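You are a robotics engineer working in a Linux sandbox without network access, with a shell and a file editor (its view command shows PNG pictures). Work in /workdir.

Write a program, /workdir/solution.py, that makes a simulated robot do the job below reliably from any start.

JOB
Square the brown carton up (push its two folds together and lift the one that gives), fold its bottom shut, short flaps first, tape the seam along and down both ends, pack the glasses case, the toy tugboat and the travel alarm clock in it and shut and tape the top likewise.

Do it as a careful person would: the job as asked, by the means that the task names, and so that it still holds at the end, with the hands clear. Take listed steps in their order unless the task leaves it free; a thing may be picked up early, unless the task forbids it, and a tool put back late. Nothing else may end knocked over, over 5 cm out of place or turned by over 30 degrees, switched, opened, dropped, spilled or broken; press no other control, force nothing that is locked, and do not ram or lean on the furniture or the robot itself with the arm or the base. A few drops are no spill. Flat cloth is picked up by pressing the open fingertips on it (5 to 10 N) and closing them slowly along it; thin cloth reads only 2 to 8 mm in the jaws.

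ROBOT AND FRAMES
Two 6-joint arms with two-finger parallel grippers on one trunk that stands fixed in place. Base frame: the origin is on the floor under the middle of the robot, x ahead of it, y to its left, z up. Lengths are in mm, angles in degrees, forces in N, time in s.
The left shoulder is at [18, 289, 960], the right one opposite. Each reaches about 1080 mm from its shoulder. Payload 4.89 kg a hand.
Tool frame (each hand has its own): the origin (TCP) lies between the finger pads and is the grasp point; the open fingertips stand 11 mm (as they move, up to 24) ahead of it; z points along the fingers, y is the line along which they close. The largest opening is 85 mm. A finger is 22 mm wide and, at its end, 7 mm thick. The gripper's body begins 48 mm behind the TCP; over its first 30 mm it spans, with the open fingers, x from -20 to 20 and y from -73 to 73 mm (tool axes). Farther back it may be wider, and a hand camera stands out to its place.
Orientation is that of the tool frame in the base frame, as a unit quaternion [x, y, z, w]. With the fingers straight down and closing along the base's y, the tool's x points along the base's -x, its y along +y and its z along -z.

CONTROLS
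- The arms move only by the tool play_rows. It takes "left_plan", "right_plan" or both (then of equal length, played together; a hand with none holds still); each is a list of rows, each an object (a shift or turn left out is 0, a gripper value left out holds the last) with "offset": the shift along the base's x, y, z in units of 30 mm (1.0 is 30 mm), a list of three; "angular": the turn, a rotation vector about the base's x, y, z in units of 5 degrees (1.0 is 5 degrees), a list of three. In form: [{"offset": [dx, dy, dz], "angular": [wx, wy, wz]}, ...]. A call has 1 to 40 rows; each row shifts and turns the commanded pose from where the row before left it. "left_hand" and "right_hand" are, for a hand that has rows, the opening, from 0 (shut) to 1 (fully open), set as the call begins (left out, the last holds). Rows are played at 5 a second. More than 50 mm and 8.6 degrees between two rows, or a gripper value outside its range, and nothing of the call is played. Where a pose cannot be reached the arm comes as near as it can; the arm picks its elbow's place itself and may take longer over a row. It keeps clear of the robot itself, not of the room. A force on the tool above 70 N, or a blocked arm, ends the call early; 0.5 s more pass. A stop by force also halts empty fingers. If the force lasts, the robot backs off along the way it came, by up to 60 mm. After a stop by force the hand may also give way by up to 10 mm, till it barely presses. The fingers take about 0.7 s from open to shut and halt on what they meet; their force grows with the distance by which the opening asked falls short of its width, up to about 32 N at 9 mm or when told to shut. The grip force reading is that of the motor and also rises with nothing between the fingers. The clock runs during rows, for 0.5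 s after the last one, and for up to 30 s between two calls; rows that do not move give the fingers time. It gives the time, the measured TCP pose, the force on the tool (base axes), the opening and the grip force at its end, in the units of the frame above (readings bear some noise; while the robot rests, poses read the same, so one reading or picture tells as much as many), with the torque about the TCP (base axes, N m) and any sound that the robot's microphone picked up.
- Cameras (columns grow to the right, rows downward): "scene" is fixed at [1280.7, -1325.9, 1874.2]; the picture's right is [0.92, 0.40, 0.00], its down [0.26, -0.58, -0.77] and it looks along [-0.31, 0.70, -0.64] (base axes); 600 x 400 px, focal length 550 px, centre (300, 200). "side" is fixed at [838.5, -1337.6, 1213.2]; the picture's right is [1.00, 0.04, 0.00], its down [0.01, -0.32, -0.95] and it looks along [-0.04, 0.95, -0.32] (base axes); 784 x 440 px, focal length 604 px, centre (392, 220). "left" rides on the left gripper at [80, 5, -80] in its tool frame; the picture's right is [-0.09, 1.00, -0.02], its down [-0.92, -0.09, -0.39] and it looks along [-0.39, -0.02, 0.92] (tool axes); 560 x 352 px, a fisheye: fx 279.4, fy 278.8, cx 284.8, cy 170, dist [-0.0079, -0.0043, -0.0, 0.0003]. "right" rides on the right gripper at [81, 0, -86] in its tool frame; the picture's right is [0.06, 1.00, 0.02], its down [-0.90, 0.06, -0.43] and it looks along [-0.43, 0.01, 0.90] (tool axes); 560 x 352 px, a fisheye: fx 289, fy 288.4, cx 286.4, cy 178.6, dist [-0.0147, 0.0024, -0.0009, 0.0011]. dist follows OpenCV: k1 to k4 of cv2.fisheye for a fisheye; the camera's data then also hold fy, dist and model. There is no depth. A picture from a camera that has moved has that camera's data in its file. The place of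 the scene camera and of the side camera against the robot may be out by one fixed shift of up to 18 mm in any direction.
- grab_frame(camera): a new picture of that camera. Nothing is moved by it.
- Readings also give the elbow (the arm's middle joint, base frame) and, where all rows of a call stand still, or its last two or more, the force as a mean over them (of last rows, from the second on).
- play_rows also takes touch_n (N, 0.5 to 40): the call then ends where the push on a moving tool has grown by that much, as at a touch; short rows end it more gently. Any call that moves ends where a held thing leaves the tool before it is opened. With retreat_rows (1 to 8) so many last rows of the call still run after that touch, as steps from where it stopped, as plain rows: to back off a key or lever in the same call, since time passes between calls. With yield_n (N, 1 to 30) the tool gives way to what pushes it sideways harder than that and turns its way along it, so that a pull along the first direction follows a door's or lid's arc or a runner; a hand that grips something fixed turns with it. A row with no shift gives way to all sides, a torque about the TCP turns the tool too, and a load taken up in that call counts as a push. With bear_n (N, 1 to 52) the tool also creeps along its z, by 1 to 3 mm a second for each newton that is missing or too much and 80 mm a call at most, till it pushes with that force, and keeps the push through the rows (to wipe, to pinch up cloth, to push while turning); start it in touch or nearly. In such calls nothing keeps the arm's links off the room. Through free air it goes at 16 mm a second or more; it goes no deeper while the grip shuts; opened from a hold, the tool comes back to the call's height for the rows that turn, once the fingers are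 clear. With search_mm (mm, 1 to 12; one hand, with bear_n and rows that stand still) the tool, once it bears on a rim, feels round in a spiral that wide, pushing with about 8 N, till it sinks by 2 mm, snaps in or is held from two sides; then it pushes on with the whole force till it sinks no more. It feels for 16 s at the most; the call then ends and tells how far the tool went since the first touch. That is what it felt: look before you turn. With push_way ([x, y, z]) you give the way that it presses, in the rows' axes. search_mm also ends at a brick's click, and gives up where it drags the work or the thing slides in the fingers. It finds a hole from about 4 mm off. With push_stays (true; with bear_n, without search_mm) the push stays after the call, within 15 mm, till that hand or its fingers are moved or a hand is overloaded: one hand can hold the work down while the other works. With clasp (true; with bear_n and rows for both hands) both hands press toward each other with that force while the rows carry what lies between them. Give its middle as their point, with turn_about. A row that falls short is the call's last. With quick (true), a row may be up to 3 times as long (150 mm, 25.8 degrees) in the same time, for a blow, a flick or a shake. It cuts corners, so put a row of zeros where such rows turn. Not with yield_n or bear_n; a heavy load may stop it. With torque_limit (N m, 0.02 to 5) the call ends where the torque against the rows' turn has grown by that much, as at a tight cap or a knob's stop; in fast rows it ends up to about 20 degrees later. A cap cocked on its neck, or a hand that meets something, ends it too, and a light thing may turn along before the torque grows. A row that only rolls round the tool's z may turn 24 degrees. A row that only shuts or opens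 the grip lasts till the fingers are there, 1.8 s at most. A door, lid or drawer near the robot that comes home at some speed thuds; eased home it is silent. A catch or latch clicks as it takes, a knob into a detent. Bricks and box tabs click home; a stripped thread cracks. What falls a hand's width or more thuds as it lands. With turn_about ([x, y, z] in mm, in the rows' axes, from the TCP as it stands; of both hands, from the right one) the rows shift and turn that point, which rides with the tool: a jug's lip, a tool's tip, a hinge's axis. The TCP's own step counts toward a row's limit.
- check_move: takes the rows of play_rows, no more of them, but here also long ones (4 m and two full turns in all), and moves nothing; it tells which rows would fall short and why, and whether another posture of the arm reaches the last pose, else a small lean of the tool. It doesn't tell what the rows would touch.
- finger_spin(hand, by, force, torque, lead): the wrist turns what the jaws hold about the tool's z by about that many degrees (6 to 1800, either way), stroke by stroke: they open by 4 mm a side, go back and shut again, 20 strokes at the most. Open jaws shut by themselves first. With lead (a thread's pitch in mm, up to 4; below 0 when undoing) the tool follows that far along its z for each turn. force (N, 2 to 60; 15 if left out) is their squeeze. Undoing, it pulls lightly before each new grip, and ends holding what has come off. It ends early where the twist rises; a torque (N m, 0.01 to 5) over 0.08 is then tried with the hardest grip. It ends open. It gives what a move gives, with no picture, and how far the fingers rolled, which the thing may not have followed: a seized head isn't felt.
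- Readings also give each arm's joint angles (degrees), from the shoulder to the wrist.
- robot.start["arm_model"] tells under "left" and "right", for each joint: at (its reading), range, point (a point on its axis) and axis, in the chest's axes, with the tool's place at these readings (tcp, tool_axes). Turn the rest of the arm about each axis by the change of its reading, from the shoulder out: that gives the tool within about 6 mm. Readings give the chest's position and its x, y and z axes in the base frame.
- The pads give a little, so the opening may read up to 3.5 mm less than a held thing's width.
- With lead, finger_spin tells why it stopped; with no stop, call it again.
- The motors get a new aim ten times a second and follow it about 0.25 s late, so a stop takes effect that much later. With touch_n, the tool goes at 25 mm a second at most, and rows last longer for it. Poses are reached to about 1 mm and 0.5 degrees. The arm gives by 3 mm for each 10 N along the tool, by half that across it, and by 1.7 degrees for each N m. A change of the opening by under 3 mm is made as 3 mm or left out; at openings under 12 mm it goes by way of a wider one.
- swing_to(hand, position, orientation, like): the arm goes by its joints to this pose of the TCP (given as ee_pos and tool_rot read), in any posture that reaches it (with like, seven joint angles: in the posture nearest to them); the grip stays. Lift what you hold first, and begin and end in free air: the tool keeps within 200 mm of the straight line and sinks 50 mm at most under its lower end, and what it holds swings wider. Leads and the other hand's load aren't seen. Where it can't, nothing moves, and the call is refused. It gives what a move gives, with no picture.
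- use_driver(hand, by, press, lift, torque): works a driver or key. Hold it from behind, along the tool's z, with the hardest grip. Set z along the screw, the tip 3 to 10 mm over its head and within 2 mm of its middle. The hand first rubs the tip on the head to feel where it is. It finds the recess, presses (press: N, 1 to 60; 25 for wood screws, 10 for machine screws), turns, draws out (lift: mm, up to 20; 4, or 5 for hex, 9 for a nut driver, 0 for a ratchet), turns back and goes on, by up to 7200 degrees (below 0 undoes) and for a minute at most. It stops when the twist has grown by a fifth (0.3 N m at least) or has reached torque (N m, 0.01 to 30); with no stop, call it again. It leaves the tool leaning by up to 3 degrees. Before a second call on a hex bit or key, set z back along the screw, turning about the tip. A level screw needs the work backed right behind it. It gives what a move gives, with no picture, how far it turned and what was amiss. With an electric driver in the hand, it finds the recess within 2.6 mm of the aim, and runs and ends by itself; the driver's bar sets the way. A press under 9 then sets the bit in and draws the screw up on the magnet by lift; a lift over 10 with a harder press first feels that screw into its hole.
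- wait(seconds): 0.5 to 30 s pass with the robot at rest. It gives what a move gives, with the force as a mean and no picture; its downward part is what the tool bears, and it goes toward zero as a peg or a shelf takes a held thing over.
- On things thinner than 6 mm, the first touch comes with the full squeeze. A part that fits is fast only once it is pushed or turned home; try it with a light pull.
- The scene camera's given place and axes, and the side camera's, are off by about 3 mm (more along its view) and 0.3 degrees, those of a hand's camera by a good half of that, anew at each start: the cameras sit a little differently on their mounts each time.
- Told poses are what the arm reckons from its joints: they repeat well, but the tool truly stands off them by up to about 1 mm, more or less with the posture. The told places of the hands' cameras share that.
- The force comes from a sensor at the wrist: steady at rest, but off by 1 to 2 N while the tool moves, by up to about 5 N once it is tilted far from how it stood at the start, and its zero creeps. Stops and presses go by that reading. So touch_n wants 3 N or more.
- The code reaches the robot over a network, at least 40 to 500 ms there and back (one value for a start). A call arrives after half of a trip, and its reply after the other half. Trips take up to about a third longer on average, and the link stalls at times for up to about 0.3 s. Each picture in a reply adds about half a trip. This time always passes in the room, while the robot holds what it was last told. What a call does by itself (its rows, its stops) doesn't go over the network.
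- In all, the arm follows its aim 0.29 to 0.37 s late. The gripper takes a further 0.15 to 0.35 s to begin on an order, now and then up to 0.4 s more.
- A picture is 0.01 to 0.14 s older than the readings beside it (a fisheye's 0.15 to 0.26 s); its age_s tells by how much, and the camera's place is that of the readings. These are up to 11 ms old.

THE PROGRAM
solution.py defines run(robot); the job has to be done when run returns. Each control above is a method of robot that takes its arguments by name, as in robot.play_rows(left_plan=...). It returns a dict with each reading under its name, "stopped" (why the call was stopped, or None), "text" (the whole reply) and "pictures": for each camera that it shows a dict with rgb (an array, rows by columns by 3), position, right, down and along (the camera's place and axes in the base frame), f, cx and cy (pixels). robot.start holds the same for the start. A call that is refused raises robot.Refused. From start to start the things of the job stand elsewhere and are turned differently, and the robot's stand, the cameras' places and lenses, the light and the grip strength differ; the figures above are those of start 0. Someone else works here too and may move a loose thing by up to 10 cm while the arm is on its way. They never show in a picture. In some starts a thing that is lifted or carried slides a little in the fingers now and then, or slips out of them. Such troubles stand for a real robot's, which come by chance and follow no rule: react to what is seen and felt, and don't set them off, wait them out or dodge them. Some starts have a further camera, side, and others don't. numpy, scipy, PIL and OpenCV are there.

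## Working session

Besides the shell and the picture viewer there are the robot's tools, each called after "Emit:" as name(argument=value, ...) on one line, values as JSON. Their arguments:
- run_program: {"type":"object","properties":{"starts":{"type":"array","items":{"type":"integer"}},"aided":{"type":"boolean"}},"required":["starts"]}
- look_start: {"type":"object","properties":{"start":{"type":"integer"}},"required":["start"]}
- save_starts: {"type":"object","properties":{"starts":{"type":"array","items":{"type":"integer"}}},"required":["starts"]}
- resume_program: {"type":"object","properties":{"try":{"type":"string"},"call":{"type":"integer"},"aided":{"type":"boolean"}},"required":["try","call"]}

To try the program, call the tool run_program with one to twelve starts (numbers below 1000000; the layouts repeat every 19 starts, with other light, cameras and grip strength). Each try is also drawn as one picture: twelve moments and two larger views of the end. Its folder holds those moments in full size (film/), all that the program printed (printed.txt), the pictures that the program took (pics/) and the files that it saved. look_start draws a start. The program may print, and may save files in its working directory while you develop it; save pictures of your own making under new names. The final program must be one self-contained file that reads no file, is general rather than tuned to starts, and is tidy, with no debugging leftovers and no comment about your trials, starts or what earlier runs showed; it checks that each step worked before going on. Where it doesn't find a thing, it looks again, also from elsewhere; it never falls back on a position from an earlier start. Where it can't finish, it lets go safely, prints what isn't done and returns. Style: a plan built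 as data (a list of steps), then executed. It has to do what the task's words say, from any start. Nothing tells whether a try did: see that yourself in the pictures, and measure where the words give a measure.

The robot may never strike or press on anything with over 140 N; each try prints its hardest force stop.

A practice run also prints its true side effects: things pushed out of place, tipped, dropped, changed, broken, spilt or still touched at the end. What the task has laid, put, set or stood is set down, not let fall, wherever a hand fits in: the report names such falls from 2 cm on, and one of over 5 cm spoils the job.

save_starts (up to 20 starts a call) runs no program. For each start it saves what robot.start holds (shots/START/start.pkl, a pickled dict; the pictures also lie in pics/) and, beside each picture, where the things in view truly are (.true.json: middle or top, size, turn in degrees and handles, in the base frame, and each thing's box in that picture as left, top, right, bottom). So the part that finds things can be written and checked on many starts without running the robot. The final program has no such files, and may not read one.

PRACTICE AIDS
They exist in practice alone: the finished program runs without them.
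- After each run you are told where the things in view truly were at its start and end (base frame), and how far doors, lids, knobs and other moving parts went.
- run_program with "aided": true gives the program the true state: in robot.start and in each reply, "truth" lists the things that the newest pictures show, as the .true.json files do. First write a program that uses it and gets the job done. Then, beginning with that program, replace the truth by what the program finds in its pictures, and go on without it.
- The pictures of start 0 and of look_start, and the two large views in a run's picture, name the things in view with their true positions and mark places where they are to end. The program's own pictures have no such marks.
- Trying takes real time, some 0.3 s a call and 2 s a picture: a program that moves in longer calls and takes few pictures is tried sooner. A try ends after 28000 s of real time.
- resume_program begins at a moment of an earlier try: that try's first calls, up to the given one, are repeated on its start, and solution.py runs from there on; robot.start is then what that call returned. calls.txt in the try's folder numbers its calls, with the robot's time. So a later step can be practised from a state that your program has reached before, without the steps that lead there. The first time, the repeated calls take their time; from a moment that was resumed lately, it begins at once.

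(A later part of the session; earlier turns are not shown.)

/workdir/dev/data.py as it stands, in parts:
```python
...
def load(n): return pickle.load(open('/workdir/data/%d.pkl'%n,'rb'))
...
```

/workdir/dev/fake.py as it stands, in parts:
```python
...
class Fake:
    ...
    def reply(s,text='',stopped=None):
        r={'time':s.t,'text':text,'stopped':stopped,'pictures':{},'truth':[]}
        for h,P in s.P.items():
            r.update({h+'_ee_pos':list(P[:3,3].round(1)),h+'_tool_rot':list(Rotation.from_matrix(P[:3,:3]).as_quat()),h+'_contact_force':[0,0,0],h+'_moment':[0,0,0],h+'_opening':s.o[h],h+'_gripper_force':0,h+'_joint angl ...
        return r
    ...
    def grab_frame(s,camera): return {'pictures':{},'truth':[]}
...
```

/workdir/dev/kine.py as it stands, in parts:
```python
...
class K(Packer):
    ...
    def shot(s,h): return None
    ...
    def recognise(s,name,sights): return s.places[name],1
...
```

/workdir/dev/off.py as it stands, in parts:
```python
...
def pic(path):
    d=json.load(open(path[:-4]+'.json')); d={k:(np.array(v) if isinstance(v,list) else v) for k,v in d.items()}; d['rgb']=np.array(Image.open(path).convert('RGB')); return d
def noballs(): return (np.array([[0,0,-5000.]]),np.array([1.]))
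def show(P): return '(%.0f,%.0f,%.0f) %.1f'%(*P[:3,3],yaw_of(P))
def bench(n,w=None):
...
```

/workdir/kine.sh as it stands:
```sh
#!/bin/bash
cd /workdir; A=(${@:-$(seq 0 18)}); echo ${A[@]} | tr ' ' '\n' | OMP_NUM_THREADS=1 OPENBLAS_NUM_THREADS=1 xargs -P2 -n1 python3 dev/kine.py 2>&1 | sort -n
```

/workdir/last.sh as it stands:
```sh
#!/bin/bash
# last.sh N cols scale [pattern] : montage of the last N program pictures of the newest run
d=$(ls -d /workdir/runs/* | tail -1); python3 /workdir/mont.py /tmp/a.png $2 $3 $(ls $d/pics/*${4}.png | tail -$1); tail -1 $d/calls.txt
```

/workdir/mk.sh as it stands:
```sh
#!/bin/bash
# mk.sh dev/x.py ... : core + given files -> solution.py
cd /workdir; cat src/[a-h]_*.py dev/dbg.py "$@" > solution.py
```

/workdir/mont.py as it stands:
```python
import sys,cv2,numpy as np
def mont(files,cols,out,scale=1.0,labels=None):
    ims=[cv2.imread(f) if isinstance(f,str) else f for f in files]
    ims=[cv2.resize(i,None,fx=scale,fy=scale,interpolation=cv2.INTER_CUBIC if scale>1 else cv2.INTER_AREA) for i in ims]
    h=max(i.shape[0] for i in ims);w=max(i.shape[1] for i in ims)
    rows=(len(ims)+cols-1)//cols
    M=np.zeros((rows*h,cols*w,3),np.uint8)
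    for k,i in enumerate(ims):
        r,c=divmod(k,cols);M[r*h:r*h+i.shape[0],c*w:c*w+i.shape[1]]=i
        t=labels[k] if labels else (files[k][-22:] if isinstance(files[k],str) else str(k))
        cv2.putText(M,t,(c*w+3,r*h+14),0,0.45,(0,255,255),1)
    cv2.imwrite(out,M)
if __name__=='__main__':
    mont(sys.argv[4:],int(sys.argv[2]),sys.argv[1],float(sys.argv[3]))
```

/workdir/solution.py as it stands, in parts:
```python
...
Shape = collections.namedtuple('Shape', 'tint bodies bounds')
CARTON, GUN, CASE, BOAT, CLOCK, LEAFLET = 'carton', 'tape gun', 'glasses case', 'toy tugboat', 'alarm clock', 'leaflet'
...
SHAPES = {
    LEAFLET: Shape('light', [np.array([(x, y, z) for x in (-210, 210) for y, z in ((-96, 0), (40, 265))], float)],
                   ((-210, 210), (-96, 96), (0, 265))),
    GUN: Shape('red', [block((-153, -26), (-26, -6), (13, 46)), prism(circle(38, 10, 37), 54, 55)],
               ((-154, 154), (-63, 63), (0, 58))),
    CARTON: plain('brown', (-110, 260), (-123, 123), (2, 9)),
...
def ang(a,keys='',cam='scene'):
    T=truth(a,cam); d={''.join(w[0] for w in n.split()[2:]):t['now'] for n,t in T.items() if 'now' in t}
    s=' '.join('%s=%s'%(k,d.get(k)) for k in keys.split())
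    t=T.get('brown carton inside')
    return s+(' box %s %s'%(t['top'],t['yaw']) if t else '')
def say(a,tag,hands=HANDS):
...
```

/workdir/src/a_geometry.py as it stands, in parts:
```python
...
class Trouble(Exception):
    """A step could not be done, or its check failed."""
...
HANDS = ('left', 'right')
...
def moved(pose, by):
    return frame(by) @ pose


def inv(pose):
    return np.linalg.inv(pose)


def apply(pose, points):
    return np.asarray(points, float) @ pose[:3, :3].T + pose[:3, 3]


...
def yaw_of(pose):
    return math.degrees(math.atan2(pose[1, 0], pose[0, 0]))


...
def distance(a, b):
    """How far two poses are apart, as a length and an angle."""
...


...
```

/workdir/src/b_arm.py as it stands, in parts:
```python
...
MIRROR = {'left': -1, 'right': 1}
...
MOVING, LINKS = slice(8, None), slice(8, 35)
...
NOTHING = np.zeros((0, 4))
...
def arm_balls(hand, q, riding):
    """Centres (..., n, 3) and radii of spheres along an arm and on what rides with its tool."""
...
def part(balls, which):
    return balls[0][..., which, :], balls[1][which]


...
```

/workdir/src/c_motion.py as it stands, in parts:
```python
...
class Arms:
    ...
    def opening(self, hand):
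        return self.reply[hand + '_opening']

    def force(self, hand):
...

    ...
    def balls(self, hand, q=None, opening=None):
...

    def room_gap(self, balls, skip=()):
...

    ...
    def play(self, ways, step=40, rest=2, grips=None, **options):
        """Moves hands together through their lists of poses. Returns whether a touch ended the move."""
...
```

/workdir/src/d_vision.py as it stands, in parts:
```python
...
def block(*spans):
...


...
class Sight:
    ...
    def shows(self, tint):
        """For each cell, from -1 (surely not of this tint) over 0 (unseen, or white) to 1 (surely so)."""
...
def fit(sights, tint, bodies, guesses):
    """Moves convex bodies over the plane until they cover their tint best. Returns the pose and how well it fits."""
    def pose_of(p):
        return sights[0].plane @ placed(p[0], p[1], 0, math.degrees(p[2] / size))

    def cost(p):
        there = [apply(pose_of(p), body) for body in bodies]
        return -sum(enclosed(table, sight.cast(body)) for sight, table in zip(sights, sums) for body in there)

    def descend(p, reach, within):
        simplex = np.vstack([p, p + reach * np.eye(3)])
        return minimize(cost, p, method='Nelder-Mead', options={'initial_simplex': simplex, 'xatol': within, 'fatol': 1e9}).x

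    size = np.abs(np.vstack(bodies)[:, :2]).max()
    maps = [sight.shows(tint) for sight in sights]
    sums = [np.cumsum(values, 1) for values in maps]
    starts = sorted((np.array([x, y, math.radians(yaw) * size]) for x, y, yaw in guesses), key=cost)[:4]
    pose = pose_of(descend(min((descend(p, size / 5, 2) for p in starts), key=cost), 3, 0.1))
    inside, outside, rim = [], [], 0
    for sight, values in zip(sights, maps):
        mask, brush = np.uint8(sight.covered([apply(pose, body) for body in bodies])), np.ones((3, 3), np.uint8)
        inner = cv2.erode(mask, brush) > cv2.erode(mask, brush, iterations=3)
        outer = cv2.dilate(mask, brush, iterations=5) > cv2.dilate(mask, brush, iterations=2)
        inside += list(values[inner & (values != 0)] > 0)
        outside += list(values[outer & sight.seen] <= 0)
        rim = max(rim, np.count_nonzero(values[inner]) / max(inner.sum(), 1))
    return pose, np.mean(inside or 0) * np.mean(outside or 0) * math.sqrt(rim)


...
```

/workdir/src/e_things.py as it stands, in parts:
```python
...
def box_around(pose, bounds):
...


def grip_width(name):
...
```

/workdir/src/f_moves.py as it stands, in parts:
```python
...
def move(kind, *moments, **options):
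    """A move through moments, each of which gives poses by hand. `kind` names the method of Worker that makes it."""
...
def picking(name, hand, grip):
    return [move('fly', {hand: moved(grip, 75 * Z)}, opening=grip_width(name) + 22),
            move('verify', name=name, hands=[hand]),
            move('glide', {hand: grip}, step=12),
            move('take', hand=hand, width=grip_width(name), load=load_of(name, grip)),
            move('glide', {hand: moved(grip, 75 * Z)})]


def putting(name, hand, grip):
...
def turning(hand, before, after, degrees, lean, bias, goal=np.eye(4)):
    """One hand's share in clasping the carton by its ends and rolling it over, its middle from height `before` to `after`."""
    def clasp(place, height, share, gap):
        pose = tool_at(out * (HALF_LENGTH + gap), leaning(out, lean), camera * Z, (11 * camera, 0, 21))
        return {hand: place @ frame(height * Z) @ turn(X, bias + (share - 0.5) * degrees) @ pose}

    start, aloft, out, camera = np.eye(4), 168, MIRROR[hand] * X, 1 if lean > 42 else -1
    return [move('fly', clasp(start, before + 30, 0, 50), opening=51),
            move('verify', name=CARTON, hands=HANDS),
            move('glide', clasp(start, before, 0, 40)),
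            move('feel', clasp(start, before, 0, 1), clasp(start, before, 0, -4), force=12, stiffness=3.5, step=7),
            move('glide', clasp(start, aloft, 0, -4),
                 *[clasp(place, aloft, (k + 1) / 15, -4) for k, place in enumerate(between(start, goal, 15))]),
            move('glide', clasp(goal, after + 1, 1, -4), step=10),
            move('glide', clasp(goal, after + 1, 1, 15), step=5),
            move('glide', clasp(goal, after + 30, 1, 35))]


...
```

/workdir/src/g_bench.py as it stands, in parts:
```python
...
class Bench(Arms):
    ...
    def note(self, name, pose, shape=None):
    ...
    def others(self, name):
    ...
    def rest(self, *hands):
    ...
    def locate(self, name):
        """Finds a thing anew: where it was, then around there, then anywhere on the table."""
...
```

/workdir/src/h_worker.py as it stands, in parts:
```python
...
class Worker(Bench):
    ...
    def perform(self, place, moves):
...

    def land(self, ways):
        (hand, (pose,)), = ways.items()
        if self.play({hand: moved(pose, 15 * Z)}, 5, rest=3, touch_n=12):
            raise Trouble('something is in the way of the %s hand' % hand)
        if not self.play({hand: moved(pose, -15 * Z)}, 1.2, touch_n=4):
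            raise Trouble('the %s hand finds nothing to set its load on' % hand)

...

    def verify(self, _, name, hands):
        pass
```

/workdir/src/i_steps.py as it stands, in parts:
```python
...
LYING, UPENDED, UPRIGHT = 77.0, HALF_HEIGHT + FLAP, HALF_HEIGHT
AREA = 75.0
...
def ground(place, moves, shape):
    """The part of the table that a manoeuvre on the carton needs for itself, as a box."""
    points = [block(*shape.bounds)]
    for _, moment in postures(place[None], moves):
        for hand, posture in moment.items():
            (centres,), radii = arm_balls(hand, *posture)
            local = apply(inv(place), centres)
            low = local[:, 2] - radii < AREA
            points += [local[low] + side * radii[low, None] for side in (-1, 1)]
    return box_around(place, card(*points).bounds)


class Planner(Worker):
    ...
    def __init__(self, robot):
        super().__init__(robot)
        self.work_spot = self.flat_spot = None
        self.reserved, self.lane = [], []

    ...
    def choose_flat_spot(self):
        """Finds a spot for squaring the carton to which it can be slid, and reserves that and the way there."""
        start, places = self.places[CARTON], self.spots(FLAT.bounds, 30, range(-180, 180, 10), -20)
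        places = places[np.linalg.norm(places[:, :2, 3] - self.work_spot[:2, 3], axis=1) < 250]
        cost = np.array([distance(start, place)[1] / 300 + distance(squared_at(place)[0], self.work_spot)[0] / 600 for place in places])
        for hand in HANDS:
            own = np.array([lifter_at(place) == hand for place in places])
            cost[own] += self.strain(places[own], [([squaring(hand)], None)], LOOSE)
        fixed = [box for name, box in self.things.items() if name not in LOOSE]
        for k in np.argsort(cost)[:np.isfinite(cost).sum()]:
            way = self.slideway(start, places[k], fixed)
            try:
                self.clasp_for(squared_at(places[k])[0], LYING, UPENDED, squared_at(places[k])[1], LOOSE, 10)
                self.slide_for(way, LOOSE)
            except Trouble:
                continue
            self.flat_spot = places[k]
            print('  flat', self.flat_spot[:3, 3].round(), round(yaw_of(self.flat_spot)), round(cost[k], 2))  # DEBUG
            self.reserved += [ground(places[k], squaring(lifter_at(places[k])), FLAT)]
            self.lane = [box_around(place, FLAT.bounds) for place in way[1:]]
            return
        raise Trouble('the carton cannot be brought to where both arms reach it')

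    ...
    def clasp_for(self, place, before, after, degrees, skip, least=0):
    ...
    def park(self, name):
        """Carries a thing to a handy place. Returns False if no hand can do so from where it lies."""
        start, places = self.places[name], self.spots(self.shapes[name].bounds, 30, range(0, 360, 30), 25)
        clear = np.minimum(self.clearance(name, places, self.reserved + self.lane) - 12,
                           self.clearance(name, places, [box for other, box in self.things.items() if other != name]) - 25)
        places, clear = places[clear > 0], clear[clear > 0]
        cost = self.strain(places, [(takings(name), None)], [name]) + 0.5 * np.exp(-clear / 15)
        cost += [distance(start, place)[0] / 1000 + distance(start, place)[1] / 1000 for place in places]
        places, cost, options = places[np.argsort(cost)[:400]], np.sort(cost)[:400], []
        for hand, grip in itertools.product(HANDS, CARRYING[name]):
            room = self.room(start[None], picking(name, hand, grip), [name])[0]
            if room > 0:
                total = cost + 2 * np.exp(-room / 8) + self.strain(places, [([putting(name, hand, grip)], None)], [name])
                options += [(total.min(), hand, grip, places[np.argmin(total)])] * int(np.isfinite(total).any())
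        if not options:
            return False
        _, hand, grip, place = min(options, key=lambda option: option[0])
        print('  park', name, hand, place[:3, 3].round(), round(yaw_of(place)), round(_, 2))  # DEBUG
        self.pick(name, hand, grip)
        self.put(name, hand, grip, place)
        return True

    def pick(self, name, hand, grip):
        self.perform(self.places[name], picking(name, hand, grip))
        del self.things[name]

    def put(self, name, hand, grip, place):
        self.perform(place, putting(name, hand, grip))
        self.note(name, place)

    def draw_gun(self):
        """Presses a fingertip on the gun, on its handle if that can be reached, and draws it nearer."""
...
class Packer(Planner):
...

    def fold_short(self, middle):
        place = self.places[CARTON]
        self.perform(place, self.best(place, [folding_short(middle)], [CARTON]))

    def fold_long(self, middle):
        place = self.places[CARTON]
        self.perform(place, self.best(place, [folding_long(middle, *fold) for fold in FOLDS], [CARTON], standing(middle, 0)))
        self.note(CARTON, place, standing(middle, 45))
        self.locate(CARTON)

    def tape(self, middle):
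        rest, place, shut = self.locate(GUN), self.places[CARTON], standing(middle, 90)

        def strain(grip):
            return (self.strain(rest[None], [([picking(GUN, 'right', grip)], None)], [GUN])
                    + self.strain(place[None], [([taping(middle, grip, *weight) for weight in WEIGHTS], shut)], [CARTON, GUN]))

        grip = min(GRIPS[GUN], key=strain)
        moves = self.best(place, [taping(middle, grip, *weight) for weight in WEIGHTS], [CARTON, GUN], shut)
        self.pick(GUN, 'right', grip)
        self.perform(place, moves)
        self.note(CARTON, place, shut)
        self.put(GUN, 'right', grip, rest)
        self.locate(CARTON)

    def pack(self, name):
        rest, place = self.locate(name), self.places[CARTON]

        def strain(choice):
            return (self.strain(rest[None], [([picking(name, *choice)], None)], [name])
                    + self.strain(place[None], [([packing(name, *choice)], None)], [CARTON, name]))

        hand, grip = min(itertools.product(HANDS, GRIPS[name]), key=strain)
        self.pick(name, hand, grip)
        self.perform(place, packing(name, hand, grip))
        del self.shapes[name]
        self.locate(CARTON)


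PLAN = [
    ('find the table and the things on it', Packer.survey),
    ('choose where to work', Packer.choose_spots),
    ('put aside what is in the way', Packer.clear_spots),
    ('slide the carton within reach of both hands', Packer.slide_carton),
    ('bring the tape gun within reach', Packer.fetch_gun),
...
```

View /tmp/a.png

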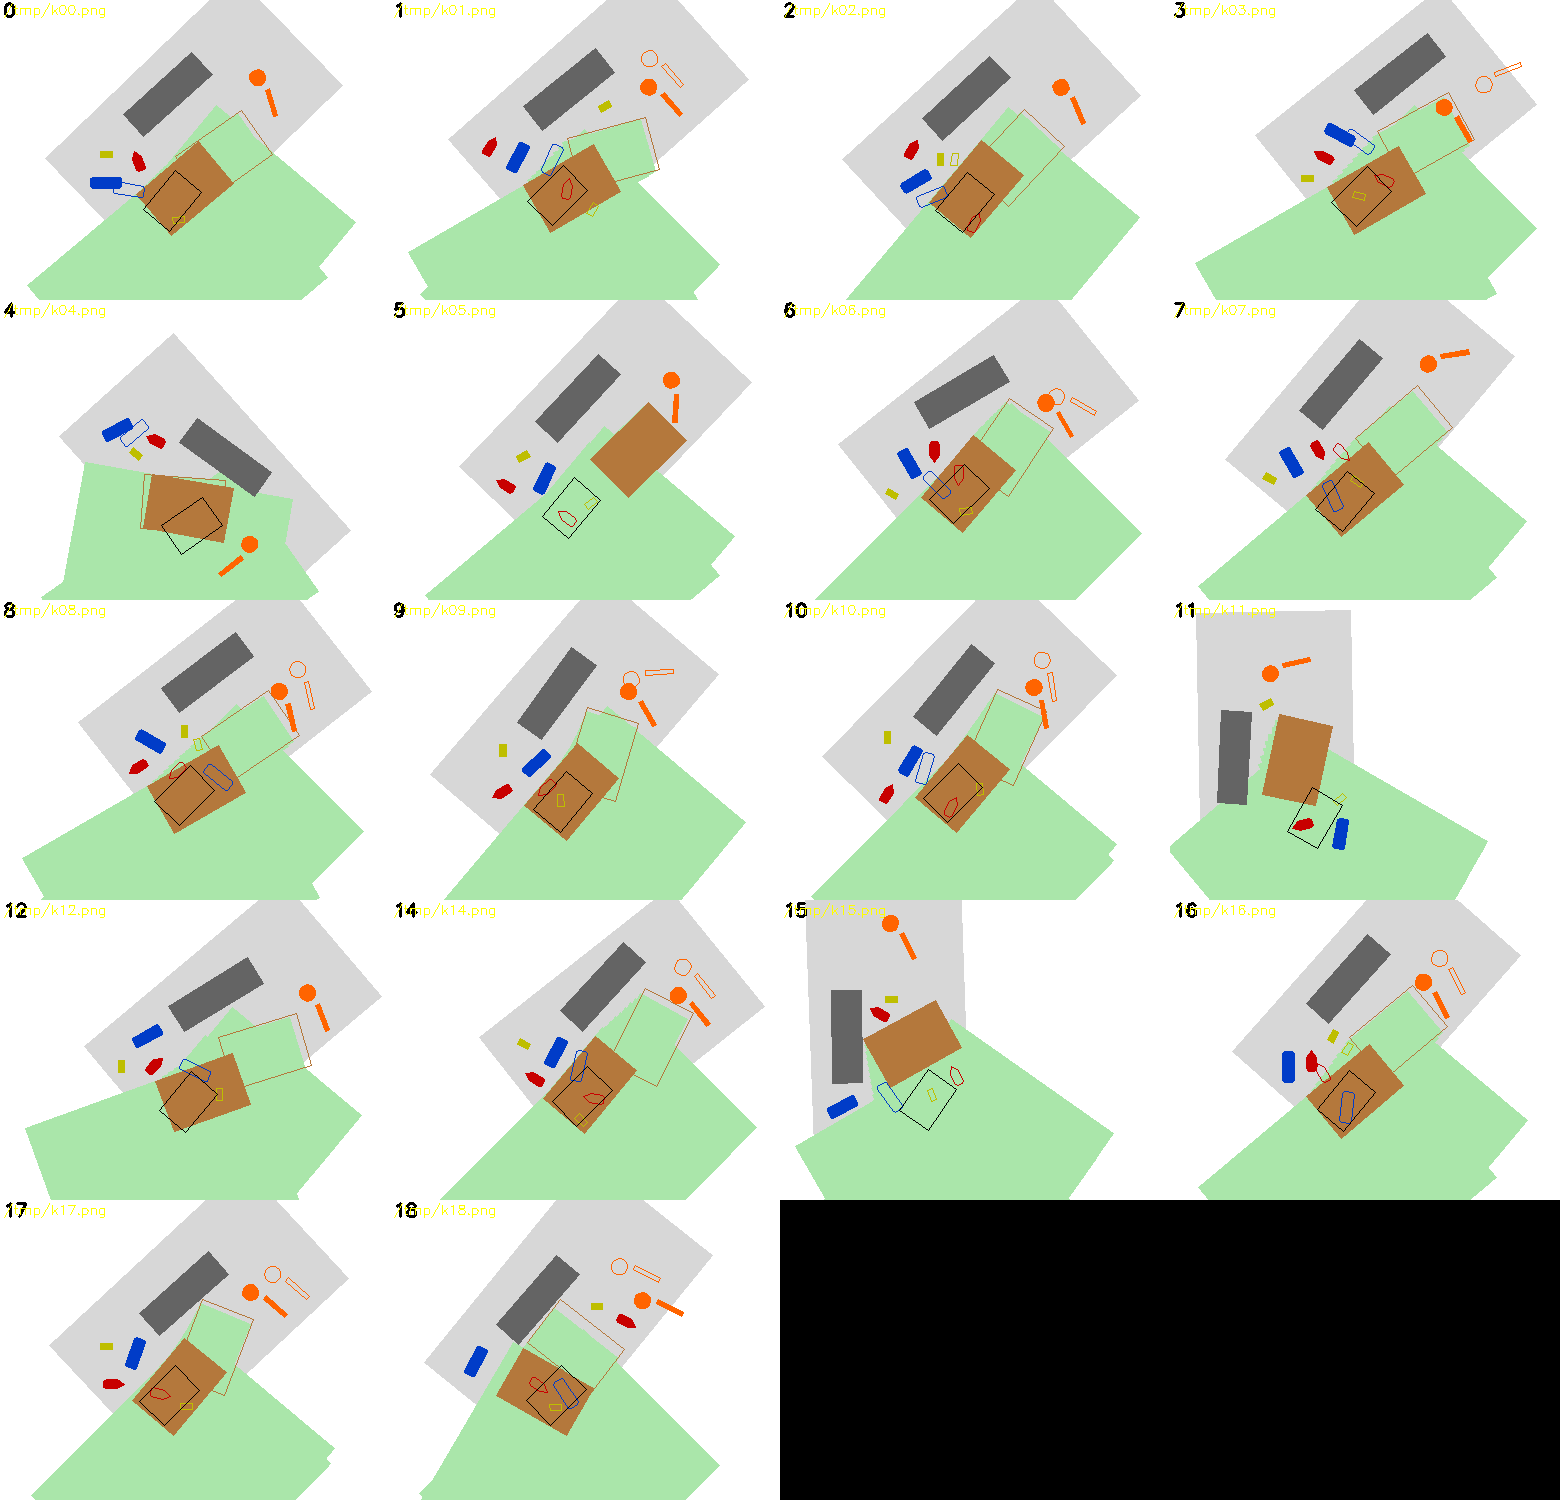

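```bash
cd /workdir && python3 - <<'EOF'
p='/workdir/src/i_steps.py'; s=open(p).read()
s=s.replace("(centres,), radii = arm_balls(hand, *posture)","(centres,), radii = part(arm_balls(hand, *posture), MOVING)")
s=s.replace("box_around(place, FLAT.bounds) for place in way[1:]","box_around(place, [*FLAT.bounds[:2], (0, AREA)]) for place in way[1:]")
s=s.replace("            if room > 0:\n                total","            if room > 0 and len(places):\n                total")
open(p,'w').write(s)
EOF
cat > dev/dbg.py <<'EOF'


import pickle, base64
def truth(a,cam='scene'):
    t=a.robot.grab_frame(camera=cam).get('truth')
    if isinstance(t,dict): t=t.get('things',t)
    return {x['name']:x for x in t or []}
def ang(a,keys='',cam='scene'):
    T=truth(a,cam); d={''.join(w[0] for w in n.split()[2:]):t['now'] for n,t in T.items() if 'now' in t}
    s=' '.join('%s=%s'%kv for kv in d.items())
    t=T.get('brown carton inside')
    return s+(' box %s %s'%(t['top'],t['yaw']) if t else '')
VERBOSE=[False]
def trace(a,place,kind,ways):
    if kind=='verify': [a.shot(h) for h in HANDS] if VERBOSE[0] else 0
    if VERBOSE[0] and kind in('glide','feel','land','dwell','take'):
        print('   ',kind,' | '.join('%s F%s off%s o%.0f'%(h[0],(place[:3,:3].T@(a.force(h)-a.zero[h])).round(1).tolist(),(place[:3,:3].T@a.offset[h]).round(1).tolist() if kind=='feel' else '',a.opening(h)) for h in ways or HANDS).replace(', ',','),a.sounds[-1:] or '','t%.0f'%a.reply['time'])
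KEEP='aim load table things top half places shapes mounts work_spot flat_spot reserved lane roll'.split()
def dump(w,i):
    d={k:getattr(w,k) for k in KEEP if hasattr(w,k)}; d['shapes']={k:(None if v is SHAPES[k] else tuple(v)) for k,v in w.shapes.items()}
    pickle.dump(d,open('state%02d.pkl'%i,'wb'))
def restore(w,text):
    d=pickle.loads(base64.b64decode(text)); d['shapes']={k:(SHAPES[k] if v is None else Shape(*v)) for k,v in d['shapes'].items()}; w.__dict__.update(d)
def dev_run(robot,first=0,last=99,state=None,verbose=True):
    VERBOSE[0]=verbose; w=Packer(robot)
    if state: restore(w,state)
    for i,(text,step,*a) in enumerate(PLAN):
        if first<=i<=last:
            dump(w,i); print(i,text,'t%.1f'%w.reply['time'])
            try: step(w,*a)
            except Trouble as e: print('TROUBLE',e); print(ang(w)); return
            if verbose and i>4: print('  ',ang(w))
EOF
sed -i 's/\[a-h\]/[a-z]/' mk.sh; echo "def run(robot): dev_run(robot)" > dev/r.py; ./mk.sh dev/r.py; ./kine.sh 4 5 11 13 15 18
```

```text
4 FAIL tape the bottom: there is no room for the left arm at [ 255. -364.  901.] sim 277 cpu 19 
5 FAIL slide the carton within reach of both hands: something is in the way of the carton sim 74 cpu 25 
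11 FAIL bring the tape gun within reach: the tape gun lies out of reach sim 154 cpu 10 
13 ok sim 858 cpu 27 
15 FAIL bring the tape gun within reach: the tape gun lies out of reach sim 161 cpu 8 
18 ok sim 973 cpu 19 
```

Emit:
run_program(starts=[0], aided=true)

```text
start 0: the program ran to its end; ended at 77 s after 28 calls; force stops 0; side effects: lp case is still touched; picture: runs/038_start0/film.png
truly, at the start (base frame, mm): brown carton middle [750.0, -207.0, 719.0], turned -55.0 degrees; glasses case middle [637.0, 164.0, 733.0], turned 80.0 degrees; brown carton inside top [715.0, -231.0, 796.0], turned -55.0 degrees; toy tugboat middle [767.0, 121.0, 739.0], turned 20.0 degrees; travel alarm clock middle [500.0, -62.0, 744.0], turned -84.0 degrees; brown carton left bottom flap middle [662.0, -225.0, 725.0], turned to 0.0 degrees (shut 90.0, open 0.0); brown carton front bottom flap middle [679.0, -256.0, 719.0], turned to 0.0 degrees (shut 90.0, open 0.0); brown carton back bottom flap middle [764.0, -380.0, 728.0], turned to 0.0 degrees (shut 90.0, open 0.0); brown carton left wall middle [730.0, -178.0, 725.0], turned to 2.0 degrees (shut 90.0, open 0.0); brown carton right bottom flap middle [788.0, -406.0, 722.0], turned to -0.0 degrees (shut 90.0, open 0.0); brown carton back wall middle [835.0, -330.0, 728.0], turned to 178.0 degrees (shut 90.0, open 0.0); brown carton right wall middle [855.0, -359.0, 722.0], turned to 2.0 degrees (shut 90.0, open 0.0); brown carton left top flap middle [798.0, -131.0, 725.0], turned to 0.0 degrees (shut 90.0, open 0.0); brown carton front top flap middle [821.0, -158.0, 719.0], turned to 0.0 degrees (shut 90.0, open 0.0); brown carton back top flap middle [906.0, -281.0, 728.0], turned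 to 0.0 degrees (shut 90.0, open 0.0); brown carton right top flap middle [923.0, -312.0, 722.0], turned to -0.0 degrees (shut 90.0, open 0.0)
truly, at the end (base frame, mm): brown carton middle [750.0, -207.0, 719.0], turned -55.0 degrees; glasses case middle [662.0, 224.0, 733.0], turned 81.0 degrees; brown carton inside top [715.0, -231.0, 796.0], turned -55.0 degrees; toy tugboat middle [767.0, 121.0, 739.0], turned 20.0 degrees; travel alarm clock middle [500.0, -62.0, 744.0], turned -84.0 degrees; brown carton left top flap middle [798.0, -131.0, 725.0], turned to 0.0 degrees (shut 90.0, open 0.0); brown carton left wall middle [730.0, -178.0, 725.0], turned to 2.0 degrees (shut 90.0, open 0.0); brown carton front top flap middle [821.0, -158.0, 719.0], turned to 0.0 degrees (shut 90.0, open 0.0); brown carton left bottom flap middle [662.0, -225.0, 725.0], turned to 0.0 degrees (shut 90.0, open 0.0); brown carton front bottom flap middle [679.0, -256.0, 719.0], turned to 0.0 degrees (shut 90.0, open 0.0)
truly, parts that move: brown carton left bottom flap turns from 90 (shut) to 0 (open) degrees: 0 at the start, 0 to 0 on the way, 0 at the end; brown carton front bottom flap turns from 90 (shut) to 0 (open) degrees: 0 at the start, 0 to 0 on the way, 0 at the end; brown carton back bottom flap turns from 90 (shut) to 0 (open) degrees: 0 at the start, 0 to 0 on the way, 0 at the end; brown carton left wall turns from 90 (shut) to 0 (open) degrees: 2 at the start, 2 to 2 on the way, 2 at the end; brown carton right bottom flap turns from 90 (shut) to 0 (open) degrees: -0 at the start, -0 to -0 on the way, -0 at the end; brown carton back wall turns from 90 (shut) to 0 (open) degrees: 178 at the start, 178 to 178 on the way, 178 at the end; brown carton right wall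 turns from 90 (shut) to 0 (open) degrees: 2 at the start, 2 to 2 on the way, 2 at the end; brown carton left top flap turns from 90 (shut) to 0 (open) degrees: 0 at the start, 0 to 0 on the way, 0 at the end
0 find the table and the things on it t1.1
1 choose where to work t35.4
  work [586. -33. 716.] -40 1.22
  flat [642. -91. 716.] -50 0.07
2 put aside what is in the way t35.4
  locate glasses case (array([636., 160., 716.]), -99.4) 0.77
  park glasses case left [669. 269. 716.] -90 0.31
    glide l F[0.0,0.9,5.6] off o78  t70
TROUBLE the left hand does not hold what it should
ltf=0.0 lw=2.0 ftf=0.0 lbf=0.0 fbf=0.0 box [715.0, -231.0, 796.0] -55.0
```

```bash
cd /workdir && tail -9 runs/038_start0/calls.txt | tr '\n' ';'; ./last.sh 2 2 0.8 left
```

```text
20 59.4 s play_rows;21 59.4 s grab_frame;22 66.0 s play_rows;23 67.0 s wait;24 67.1 s grab_frame;25 67.1 s grab_frame;26 70.4 s play_rows;27 77.2 s play_rows;28 77.2 s grab_frame;28 77.2 s grab_frame
```

View /tmp/a.png

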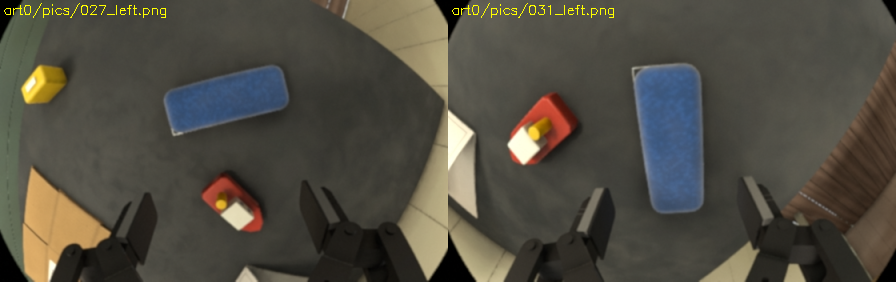

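```bash
cd /workdir && python3 - <<'EOF'
p='/workdir/src/d_vision.py'; s=open(p).read()
s=s.replace("""    maps = [sight.shows(tint) for sight in sights]
    sums = [np.cumsum(values, 1) for values in maps]
""","""    sums = [np.cumsum(sight.shows(tint), 1) for sight in sights]
""")
s=s.replace("""    inside, outside, rim = [], [], 0
    for sight, values in zip(sights, maps):
        mask, brush""",'''    return pose, likeness(sights, tint, bodies, pose)


def likeness(sights, tint, bodies, pose):
    """From 0 to 1: how much of the bodies' outline is seen, with their tint within it and none without."""
    inside, outside, rim = [], [], 0
    for sight in sights:
        values = sight.shows(tint)
        mask, brush''')
open(p,'w').write(s)

p='/workdir/src/h_worker.py'; s=open(p).read()
a=s.index("    def verify(")
s=s[:a]+'''    def verify(self, _, name, hands):
        """Makes sure, from where the hands hover, that a thing still is where it was seen."""
        sights = [self.sight(self.shot(hand), self.others(name)) for hand in hands]
        shape, before = self.shapes[name], self.places[name]
        local = inv(self.top) @ before
        pose, quality = fit(sights, shape.tint, shape.bodies, [(*local[:2, 3], yaw_of(local))])
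        shift = np.linalg.norm(apply(pose, block(*shape.bounds)) - apply(before, block(*shape.bounds)), axis=1).max()
        kept = likeness(sights, shape.tint, shape.bodies, before)
        print('  verify %s shift %.0f q %.2f was %.2f' % (name, shift, quality, kept))  # DEBUG
        if kept < 0.15 or shift > 9 and kept < 0.85 * quality:
            self.note(name, pose)
            raise Trouble('the %s has moved' % name)
'''
open(p,'w').write(s)

p='/workdir/src/i_steps.py'; s=open(p).read()
s=s.replace("""        self.perform(self.places[name], picking(name, hand, grip))
        del self.things[name]
""","""        self.held = name, hand, grip
        self.perform(self.places[name], picking(name, hand, grip))
        del self.things[name]
""").replace("""        self.perform(place, putting(name, hand, grip))
        self.note(name, place)
""","""        self.perform(place, putting(name, hand, grip))
        self.note(name, place)
        self.held = None
""").replace("self.work_spot = self.flat_spot = None","self.work_spot = self.flat_spot = self.held = None")
s=s.replace("        del self.shapes[name]\n","        del self.shapes[name]\n        self.held = None\n")
s=s.replace('''    def fold_short(self, middle):
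        place = self.places[CARTON]
''','''    def settled(self, middle):
        """The carton's place, after it has been brought back to the work spot if it strayed."""
        length, angle = distance(self.places[CARTON], self.work_spot)
        if length > 25 or angle > 8:
            self.perform(self.places[CARTON], self.clasp_for(self.places[CARTON], middle, middle, 0, [CARTON]))
            self.note(CARTON, self.work_spot)
            self.locate(CARTON)
        return self.places[CARTON]

    def fold_short(self, middle):
        place = self.settled(middle)
''').replace('''    def fold_long(self, middle):
        place = self.places[CARTON]
''','''    def fold_long(self, middle):
        place = self.settled(middle)
''').replace("rest, place, shut = self.locate(GUN), self.places[CARTON], standing","place, rest, shut = self.settled(middle), self.locate(GUN), standing")
s=s.replace("rest, place = self.locate(name), self.places[CARTON]","place, rest = self.settled(UPRIGHT), self.locate(name)")
s=s.replace('''

PLAN = [''','''
    def let_go(self):
        """Draws both hands back, and lays what one of them still holds where it was taken from."""
        for hand in HANDS:
            if self.room_gap(self.balls(hand)) < 15:
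                self.shift({hand: -25 * self.aim[hand][:3, 2]}, step=10)
            for _ in range(5):
                if self.room_gap(self.balls(hand)) < 15:
                    self.shift({hand: 45 * Z}, step=15)
        if self.held:
            (name, hand, grip), self.held = self.held, None
            if len(self.load[hand]) and abs(self.opening(hand) - grip_width(name)) < 8:
                self.put(name, hand, grip, self.places[name])
            else:
                self.load[hand] = NOTHING
                self.note(name, self.places[name])
        self.rest(*HANDS)


PLAN = [''')
open(p,'w').write(s)
p='/workdir/src/f_moves.py'; s=open(p).read()
s=s.replace("start, aloft, out, camera = np.eye(4), 168, MIRROR[hand] * X, 1 if lean > 42 else -1","start, aloft = np.eye(4), 168 if degrees else before + 20\n    out, camera = MIRROR[hand] * X, 1 if lean > 42 else -1")
open(p,'w').write(s)
p='/workdir/dev/dbg.py'; s=open(p).read()
s=s.replace("    if kind=='verify': [a.shot(h) for h in HANDS] if VERBOSE[0] else 0\n","")
s=s.replace("""            try: step(w,*a)
            except Trouble as e: print('TROUBLE',e); print(ang(w)); return
""","""            for attempt in range(3):
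                try:
                    if attempt: w.let_go(); w.locate(CARTON)
                    step(w,*a); break
                except Trouble as e:
                    print('TROUBLE',e)
                    if 'moved' not in str(e) or attempt==2: print(ang(w)); return
""")
open(p,'w').write(s)
EOF
./mk.sh dev/r.py
```

```text
(no output)
```

Emit:
run_program(starts=[0], aided=true)

```text
start 0: the program crashed; ended at 7 s after 8 calls; force stops 0; side effects: none; picture: runs/039_start0/film.png
truly, at the start (base frame, mm): brown carton middle [750.0, -207.0, 719.0], turned -55.0 degrees; glasses case middle [637.0, 164.0, 733.0], turned 80.0 degrees; brown carton inside top [715.0, -231.0, 796.0], turned -55.0 degrees; toy tugboat middle [767.0, 121.0, 739.0], turned 20.0 degrees; travel alarm clock middle [500.0, -62.0, 744.0], turned -84.0 degrees; brown carton left bottom flap middle [662.0, -225.0, 725.0], turned to 0.0 degrees (shut 90.0, open 0.0); brown carton front bottom flap middle [679.0, -256.0, 719.0], turned to 0.0 degrees (shut 90.0, open 0.0); brown carton back bottom flap middle [764.0, -380.0, 728.0], turned to 0.0 degrees (shut 90.0, open 0.0); brown carton left wall middle [730.0, -178.0, 725.0], turned to 2.0 degrees (shut 90.0, open 0.0); brown carton right bottom flap middle [788.0, -406.0, 722.0], turned to -0.0 degrees (shut 90.0, open 0.0); brown carton back wall middle [835.0, -330.0, 728.0], turned to 178.0 degrees (shut 90.0, open 0.0); brown carton right wall middle [855.0, -359.0, 722.0], turned to 2.0 degrees (shut 90.0, open 0.0); brown carton left top flap middle [798.0, -131.0, 725.0], turned to 0.0 degrees (shut 90.0, open 0.0); brown carton front top flap middle [821.0, -158.0, 719.0], turned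 to 0.0 degrees (shut 90.0, open 0.0); brown carton back top flap middle [906.0, -281.0, 728.0], turned to 0.0 degrees (shut 90.0, open 0.0); brown carton right top flap middle [923.0, -312.0, 722.0], turned to -0.0 degrees (shut 90.0, open 0.0)
truly, at the end (base frame, mm): brown carton middle [750.0, -207.0, 719.0], turned -55.0 degrees; glasses case middle [637.0, 164.0, 733.0], turned 80.0 degrees; brown carton inside top [715.0, -231.0, 796.0], turned -55.0 degrees; toy tugboat middle [767.0, 121.0, 739.0], turned 20.0 degrees; travel alarm clock middle [500.0, -62.0, 744.0], turned -84.0 degrees
truly, parts that move: brown carton left bottom flap turns from 90 (shut) to 0 (open) degrees: 0 at the start, 0 to 0 on the way, 0 at the end; brown carton front bottom flap turns from 90 (shut) to 0 (open) degrees: 0 at the start, 0 to 0 on the way, 0 at the end; brown carton back bottom flap turns from 90 (shut) to 0 (open) degrees: 0 at the start, 0 to 0 on the way, 0 at the end; brown carton left wall turns from 90 (shut) to 0 (open) degrees: 2 at the start, 2 to 2 on the way, 2 at the end; brown carton right bottom flap turns from 90 (shut) to 0 (open) degrees: -0 at the start, -0 to -0 on the way, -0 at the end; brown carton back wall turns from 90 (shut) to 0 (open) degrees: 178 at the start, 178 to 178 on the way, 178 at the end; brown carton right wall turns from 90 (shut) to 0 (open) degrees: 2 at the start, 2 to 2 on the way, 2 at the end; brown carton left top flap turns from 90 (shut) to 0 (open) degrees: 0 at the start, 0 to 0 on the way, 0 at the end
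0 find the table and the things on it t1.1
Traceback (most recent call last):
  File "solution.py", line 1483, in run
    def run(robot): dev_run(robot)
                    ~~~~~~~^^^^^^^
  File "solution.py", line 1478, in dev_run
    step(w,*a); break
    ~~~~^^^^^^
  File "solution.py", line 1312, in survey
    self.find_table(shots)
    ~~~~~~~~~~~~~~~^^^^^^^
  File "solution.py", line 970, in find_table
    missing = self.find_all(shots)
  File "solution.py", line 945, in find_all
    pose, quality = self.recognise(name, [self.sight(shot, found) for shot in shots])
                    ~~~~~~~~~~~~~~^^^^^^^^^^^^^^^^^^^^^^^^^^^^^^^^^^^^^^^^^^^^^^^^^^^
  File "solution.py", line 913, in recognise
    pose, quality = search(sights, shape.tint, shape.bodies)
                    ~~~~~~^^^^^^^^^^^^^^^^^^^^^^^^^^^^^^^^^^
  File "solution.py", line 517, in search
    return max(fits, key=lambda found: found[1], default=(None, 0))
ValueError: The truth value of an array with more than one element is ambiguous. Use a.any() or a.all()
```

```bash
cd /workdir && sed -i 's/    return pose, np.mean(inside or 0)/    return np.mean(inside or 0)/' src/d_vision.py && ./mk.sh dev/r.py && wc -l src/* | tr '\n' ';'; python3 -m pyflakes solution.py 2>&1 | head -5; cat > /tmp/t.py <<'EOF'
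exec(open('/workdir/dev/off.py').read())
w=bench(0); w.shot=lambda h:(pic('/workdir/runs/038_start0/pics/031_left.png'),noballs())
for k in range(2):
    try: w.verify(None,CASE,['left'])
    except Trouble as e: print(e,show(w.places[CASE]))
EOF
python3 /tmp/t.py
```

```text
  100 src/a_geometry.py;  154 src/b_arm.py;  123 src/c_motion.py;  190 src/d_vision.py;   51 src/e_things.py;  208 src/f_moves.py;  152 src/g_bench.py;  134 src/h_worker.py;  334 src/i_steps.py; 1446 total;
python3.13: No module named pyflakes
  verify glasses case shift 8 q 0.62 was 0.55
  verify glasses case shift 8 q 0.62 was 0.55
```

```bash
cd /workdir && ls runs/038_start0/film | tr '\n' ' '; python3 - <<'EOF'
exec(open('/workdir/dev/off.py').read())
w=bench(0)
for n in ('027','031'):
    s=w.sight((pic('/workdir/runs/038_start0/pics/%s_left.png'%n),noballs()),[]); P,q=w.recognise(CASE,[s]); print(show(P),q)
EOF
python3 mont.py /tmp/a.png 3 0.6 $(ls runs/038_start0/film/* | tail -3)
```

```text
00_0s.png 01_5s.png 02_17s.png 03_22s.png 04_28s.png 05_35s.png 06_35s.png 07_59s.png 08_66s.png 09_77s.png 10_77s.png 11_77s.png (636,160,717) -99.9 0.763888824711698
(637,157,717) -101.2 0.5841192460677886
```

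View /tmp/a.png

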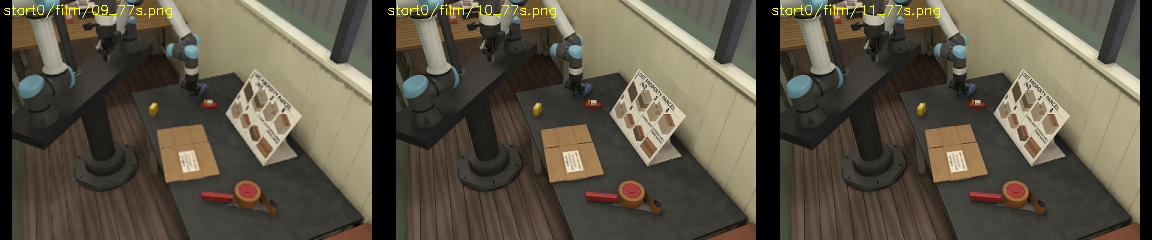

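```bash
cd /workdir && python3 - <<'EOF'
p='/workdir/src/f_moves.py'; s=open(p).read()
s=s.replace("""            move('glide', {hand: grip}, step=12),
""","""            move('creep', {hand: grip}),
            move('verify', name=name, hands=[hand]),
""")
open(p,'w').write(s)
p='/workdir/src/h_worker.py'; s=open(p).read()
s=s.replace("""    def land(self, ways):
        (hand, (pose,)), = ways.items()
        if self.play({hand: moved(pose, 15 * Z)}, 5, rest=3, touch_n=12):
            raise Trouble('something is in the way of the %s hand' % hand)
""","""    def creep(self, ways, force=6):
        if self.play(ways, 5, rest=3, touch_n=force):
            raise Trouble('something is in the way of the %s hand' % ' or the '.join(ways))

    def land(self, ways):
        (hand, (pose,)), = ways.items()
        self.creep({hand: moved(pose, 15 * Z)}, 12)
""").replace("shift > 9","shift > 14")
open(p,'w').write(s)
p='/workdir/dev/dbg.py'; s=open(p).read()
s=s.replace("'moved' not in str(e) or attempt==2","i>4 or attempt==2")
open(p,'w').write(s)
EOF
./mk.sh dev/r.py; ./kine.sh 0
```

```text
0 ok sim 907 cpu 25 
```

Emit:
run_program(starts=[0], aided=true)

```text
start 0: the program ran to its end; ended at 258 s after 95 calls; force stops 0; side effects: none; picture: runs/040_start0/film.png
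truly, at the start (base frame, mm): brown carton middle [750.0, -207.0, 719.0], turned -55.0 degrees; glasses case middle [637.0, 164.0, 733.0], turned 80.0 degrees; brown carton inside top [715.0, -231.0, 796.0], turned -55.0 degrees; toy tugboat middle [767.0, 121.0, 739.0], turned 20.0 degrees; travel alarm clock middle [500.0, -62.0, 744.0], turned -84.0 degrees; brown carton left bottom flap middle [662.0, -225.0, 725.0], turned to 0.0 degrees (shut 90.0, open 0.0); brown carton front bottom flap middle [679.0, -256.0, 719.0], turned to 0.0 degrees (shut 90.0, open 0.0); brown carton back bottom flap middle [764.0, -380.0, 728.0], turned to 0.0 degrees (shut 90.0, open 0.0); brown carton left wall middle [730.0, -178.0, 725.0], turned to 2.0 degrees (shut 90.0, open 0.0); brown carton right bottom flap middle [788.0, -406.0, 722.0], turned to -0.0 degrees (shut 90.0, open 0.0); brown carton back wall middle [835.0, -330.0, 728.0], turned to 178.0 degrees (shut 90.0, open 0.0); brown carton right wall middle [855.0, -359.0, 722.0], turned to 2.0 degrees (shut 90.0, open 0.0); brown carton left top flap middle [798.0, -131.0, 725.0], turned to 0.0 degrees (shut 90.0, open 0.0); brown carton front top flap middle [821.0, -158.0, 719.0], turned to 0.0 degrees (shut 90.0, open 0.0); brown carton back top flap middle [906.0, -281.0, 728.0], turned to 0.0 degrees (shut 90.0, open 0.0); brown carton right top flap middle [923.0, -312.0, 722.0], turned to -0.0 degrees (shut 90.0, open 0.0)
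truly, at the end (base frame, mm): brown carton middle [600.0, -25.0, 719.0], turned -50.0 degrees; glasses case middle [669.0, 273.0, 733.0], turned 90.0 degrees; brown carton inside top [568.0, -52.0, 796.0], turned -50.0 degrees; toy tugboat middle [767.0, 121.0, 739.0], turned 20.0 degrees; travel alarm clock middle [796.0, 266.0, 744.0], turned -90.0 degrees; brown carton right wall middle [671.0, -111.0, 796.0], turned to 90.8 degrees (shut 90.0, open 0.0); brown carton left wall middle [528.0, 62.0, 796.0], turned to 90.8 degrees (shut 90.0, open 0.0); brown carton right bottom flap middle [607.0, -163.0, 796.0], turned to -0.1 degrees (shut 90.0, open 0.0); brown carton left bottom flap middle [465.0, 10.0, 796.0], turned to -0.1 degrees (shut 90.0, open 0.0); brown carton right top flap middle [734.0, -58.0, 796.0], turned to -0.1 degrees (shut 90.0, open 0.0); brown carton left top flap middle [592.0, 115.0, 796.0], turned to -0.1 degrees (shut 90.0, open 0.0); brown carton back wall middle [599.0, -23.0, 873.0], turned to 89.2 degrees (shut 90.0, open 0.0); brown carton back bottom flap middle [532.0, -78.0, 873.0], turned to 0.1 degrees (shut 90.0, open 0.0); brown carton back top flap middle [665.0, 32.0, 873.0], turned to 0.1 degrees (shut 90.0, open 0.0); brown carton front bottom flap middle [534.0, -80.0, 719.0], turned to 0.1 degrees (shut 90.0, open 0.0); brown carton front top flap middle [667.0, 30.0, 719.0], turned to 0.1 degrees (shut 90.0, open 0.0)
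truly, parts that move: brown carton left bottom flap turns from 90 (shut) to 0 (open) degrees: 0 at the start, -0.1 to 0 on the way, -0.1 at the end; brown carton front bottom flap turns from 90 (shut) to 0 (open) degrees: 0 at the start, 0 to 0.1 on the way, 0.1 at the end; brown carton back bottom flap turns from 90 (shut) to 0 (open) degrees: 0 at the start, 0 to 0.1 on the way, 0.1 at the end; brown carton left wall turns from 90 (shut) to 0 (open) degrees: 2 at the start, 2 to 135 on the way, 90.8 at the end; brown carton right bottom flap turns from 90 (shut) to 0 (open) degrees: -0 at the start, -0.1 to -0 on the way, -0.1 at the end; brown carton back wall turns from 90 (shut) to 0 (open) degrees: 178 at the start, 45 to 178 on the way, 89.2 at the end; brown carton right wall turns from 90 (shut) to 0 (open) degrees: 2 at the start, 2 to 135 on the way, 90.8 at the end; brown carton left top flap turns from 90 (shut) to 0 (open) degrees: 0 at the start, -0.1 to 0 on the way, -0.1 at the end
0 find the table and the things on it t1.1
1 choose where to work t35.5
  work [586. -33. 716.] -40 1.22
  flat [642. -91. 716.] -50 0.07
2 put aside what is in the way t35.5
  locate glasses case (array([636., 161., 716.]), -99.9) 0.8
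  park glasses case left [669. 269. 716.] -90 0.31
  verify glasses case shift 3 q 0.66 was 0.46
  verify glasses case shift 6 q 0.29 was 0.20
    take l F[0.2,-0.1,0.5] off o52 | r F[-0.4,0.5,-0.3] off o0  t74
    glide l F[0.4,-0.3,-1.0] off o52  t76
    land l F[0.4,-0.1,1.4] off o52  t86
    glide l F[-0.4,0.0,1.0] off o74  t91
  locate alarm clock (array([501., -64., 716.]), -172.7) 1.0
  park alarm clock left [797. 267. 716.] 180 0.66
  verify alarm clock shift 2 q 0.81 was 0.80
  verify alarm clock shift 4 q 0.76 was 0.56
    take l F[0.2,0.1,1.0] off o56 | r F[-0.4,-0.0,-0.7] off o0  t107
    glide l F[0.2,0.1,-0.2] off o56  t109
    land l F[-0.2,-0.2,1.6] off o56  t120
    glide l F[-0.3,-0.5,0.8] off o78  t125
3 slide the carton within reach of both hands t124.7
  locate carton (array([ 793., -270.,  716.]), -55.1) 0.95
  verify carton shift 5 q 0.58 was 0.55
    feel r F[-0.8,-1.3,6.5] off[0.0,0.0,4.9] o85  t157
    glide r F[3.0,0.8,6.1] off o86  t164
    glide r F[0.3,-0.2,-0.3] off o85  t166
  locate carton (array([650., -93., 716.]), -50.6) 0.92
4 bring the tape gun within reach t176.6
  locate tape gun (array([1114., -442.,  716.]), 17.9) 1.0
5 square the carton up t183.3
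  verify carton shift 8 q 0.32 was 0.22
    glide l F[-0.2,-0.5,0.6] off o51 | r F[0.1,0.2,0.2] off o51  t198
    feel l F[-39.1,1.6,10.2] off[5.2,-0.0,0.0] o51 | r F[37.4,-0.7,0.6] off[-5.2,0.0,0.0] o51  t207
    glide l F[-4.6,0.6,-0.7] off o51 | r F[4.6,-0.6,2.1] off o51  t213
    glide l F[-0.1,-0.1,0.1] off o51  t217
    glide r F[15.8,-4.8,48.8] off o56  t220
    dwell l F[0.0,-0.1,0.1] off o51 | r F[15.5,-4.8,48.8] off o56  t224
    glide r F[-0.2,-0.5,0.2] off o51  t230
  locate carton (array([600., -20., 716.]), -49.7) 0.79
   bw=89.2 btf=0.1 bbf=0.1 lw=90.8 ltf=-0.1 lbf=-0.1 rw=90.8 rtf=-0.1 rbf=-0.1 ftf=0.1 fbf=0.1 box [568.0, -52.0, 796.0] -50.0
6 turn its bottom up t238.0
  verify carton shift 16 q 0.28 was 0.19
TROUBLE the carton has moved
rw=90.8 lw=90.8 rbf=-0.1 lbf=-0.1 rtf=-0.1 ltf=-0.1 bw=89.2 bbf=0.1 btf=0.1 fbf=0.1 ftf=0.1 box [568.0, -52.0, 796.0] -50.0
```

```bash
cd /workdir && python3 mont.py /tmp/a.png 3 0.65 $(ls runs/040_start0/pics/*{left,right}.png | sort | tail -9)
```

```text
(no output)
```

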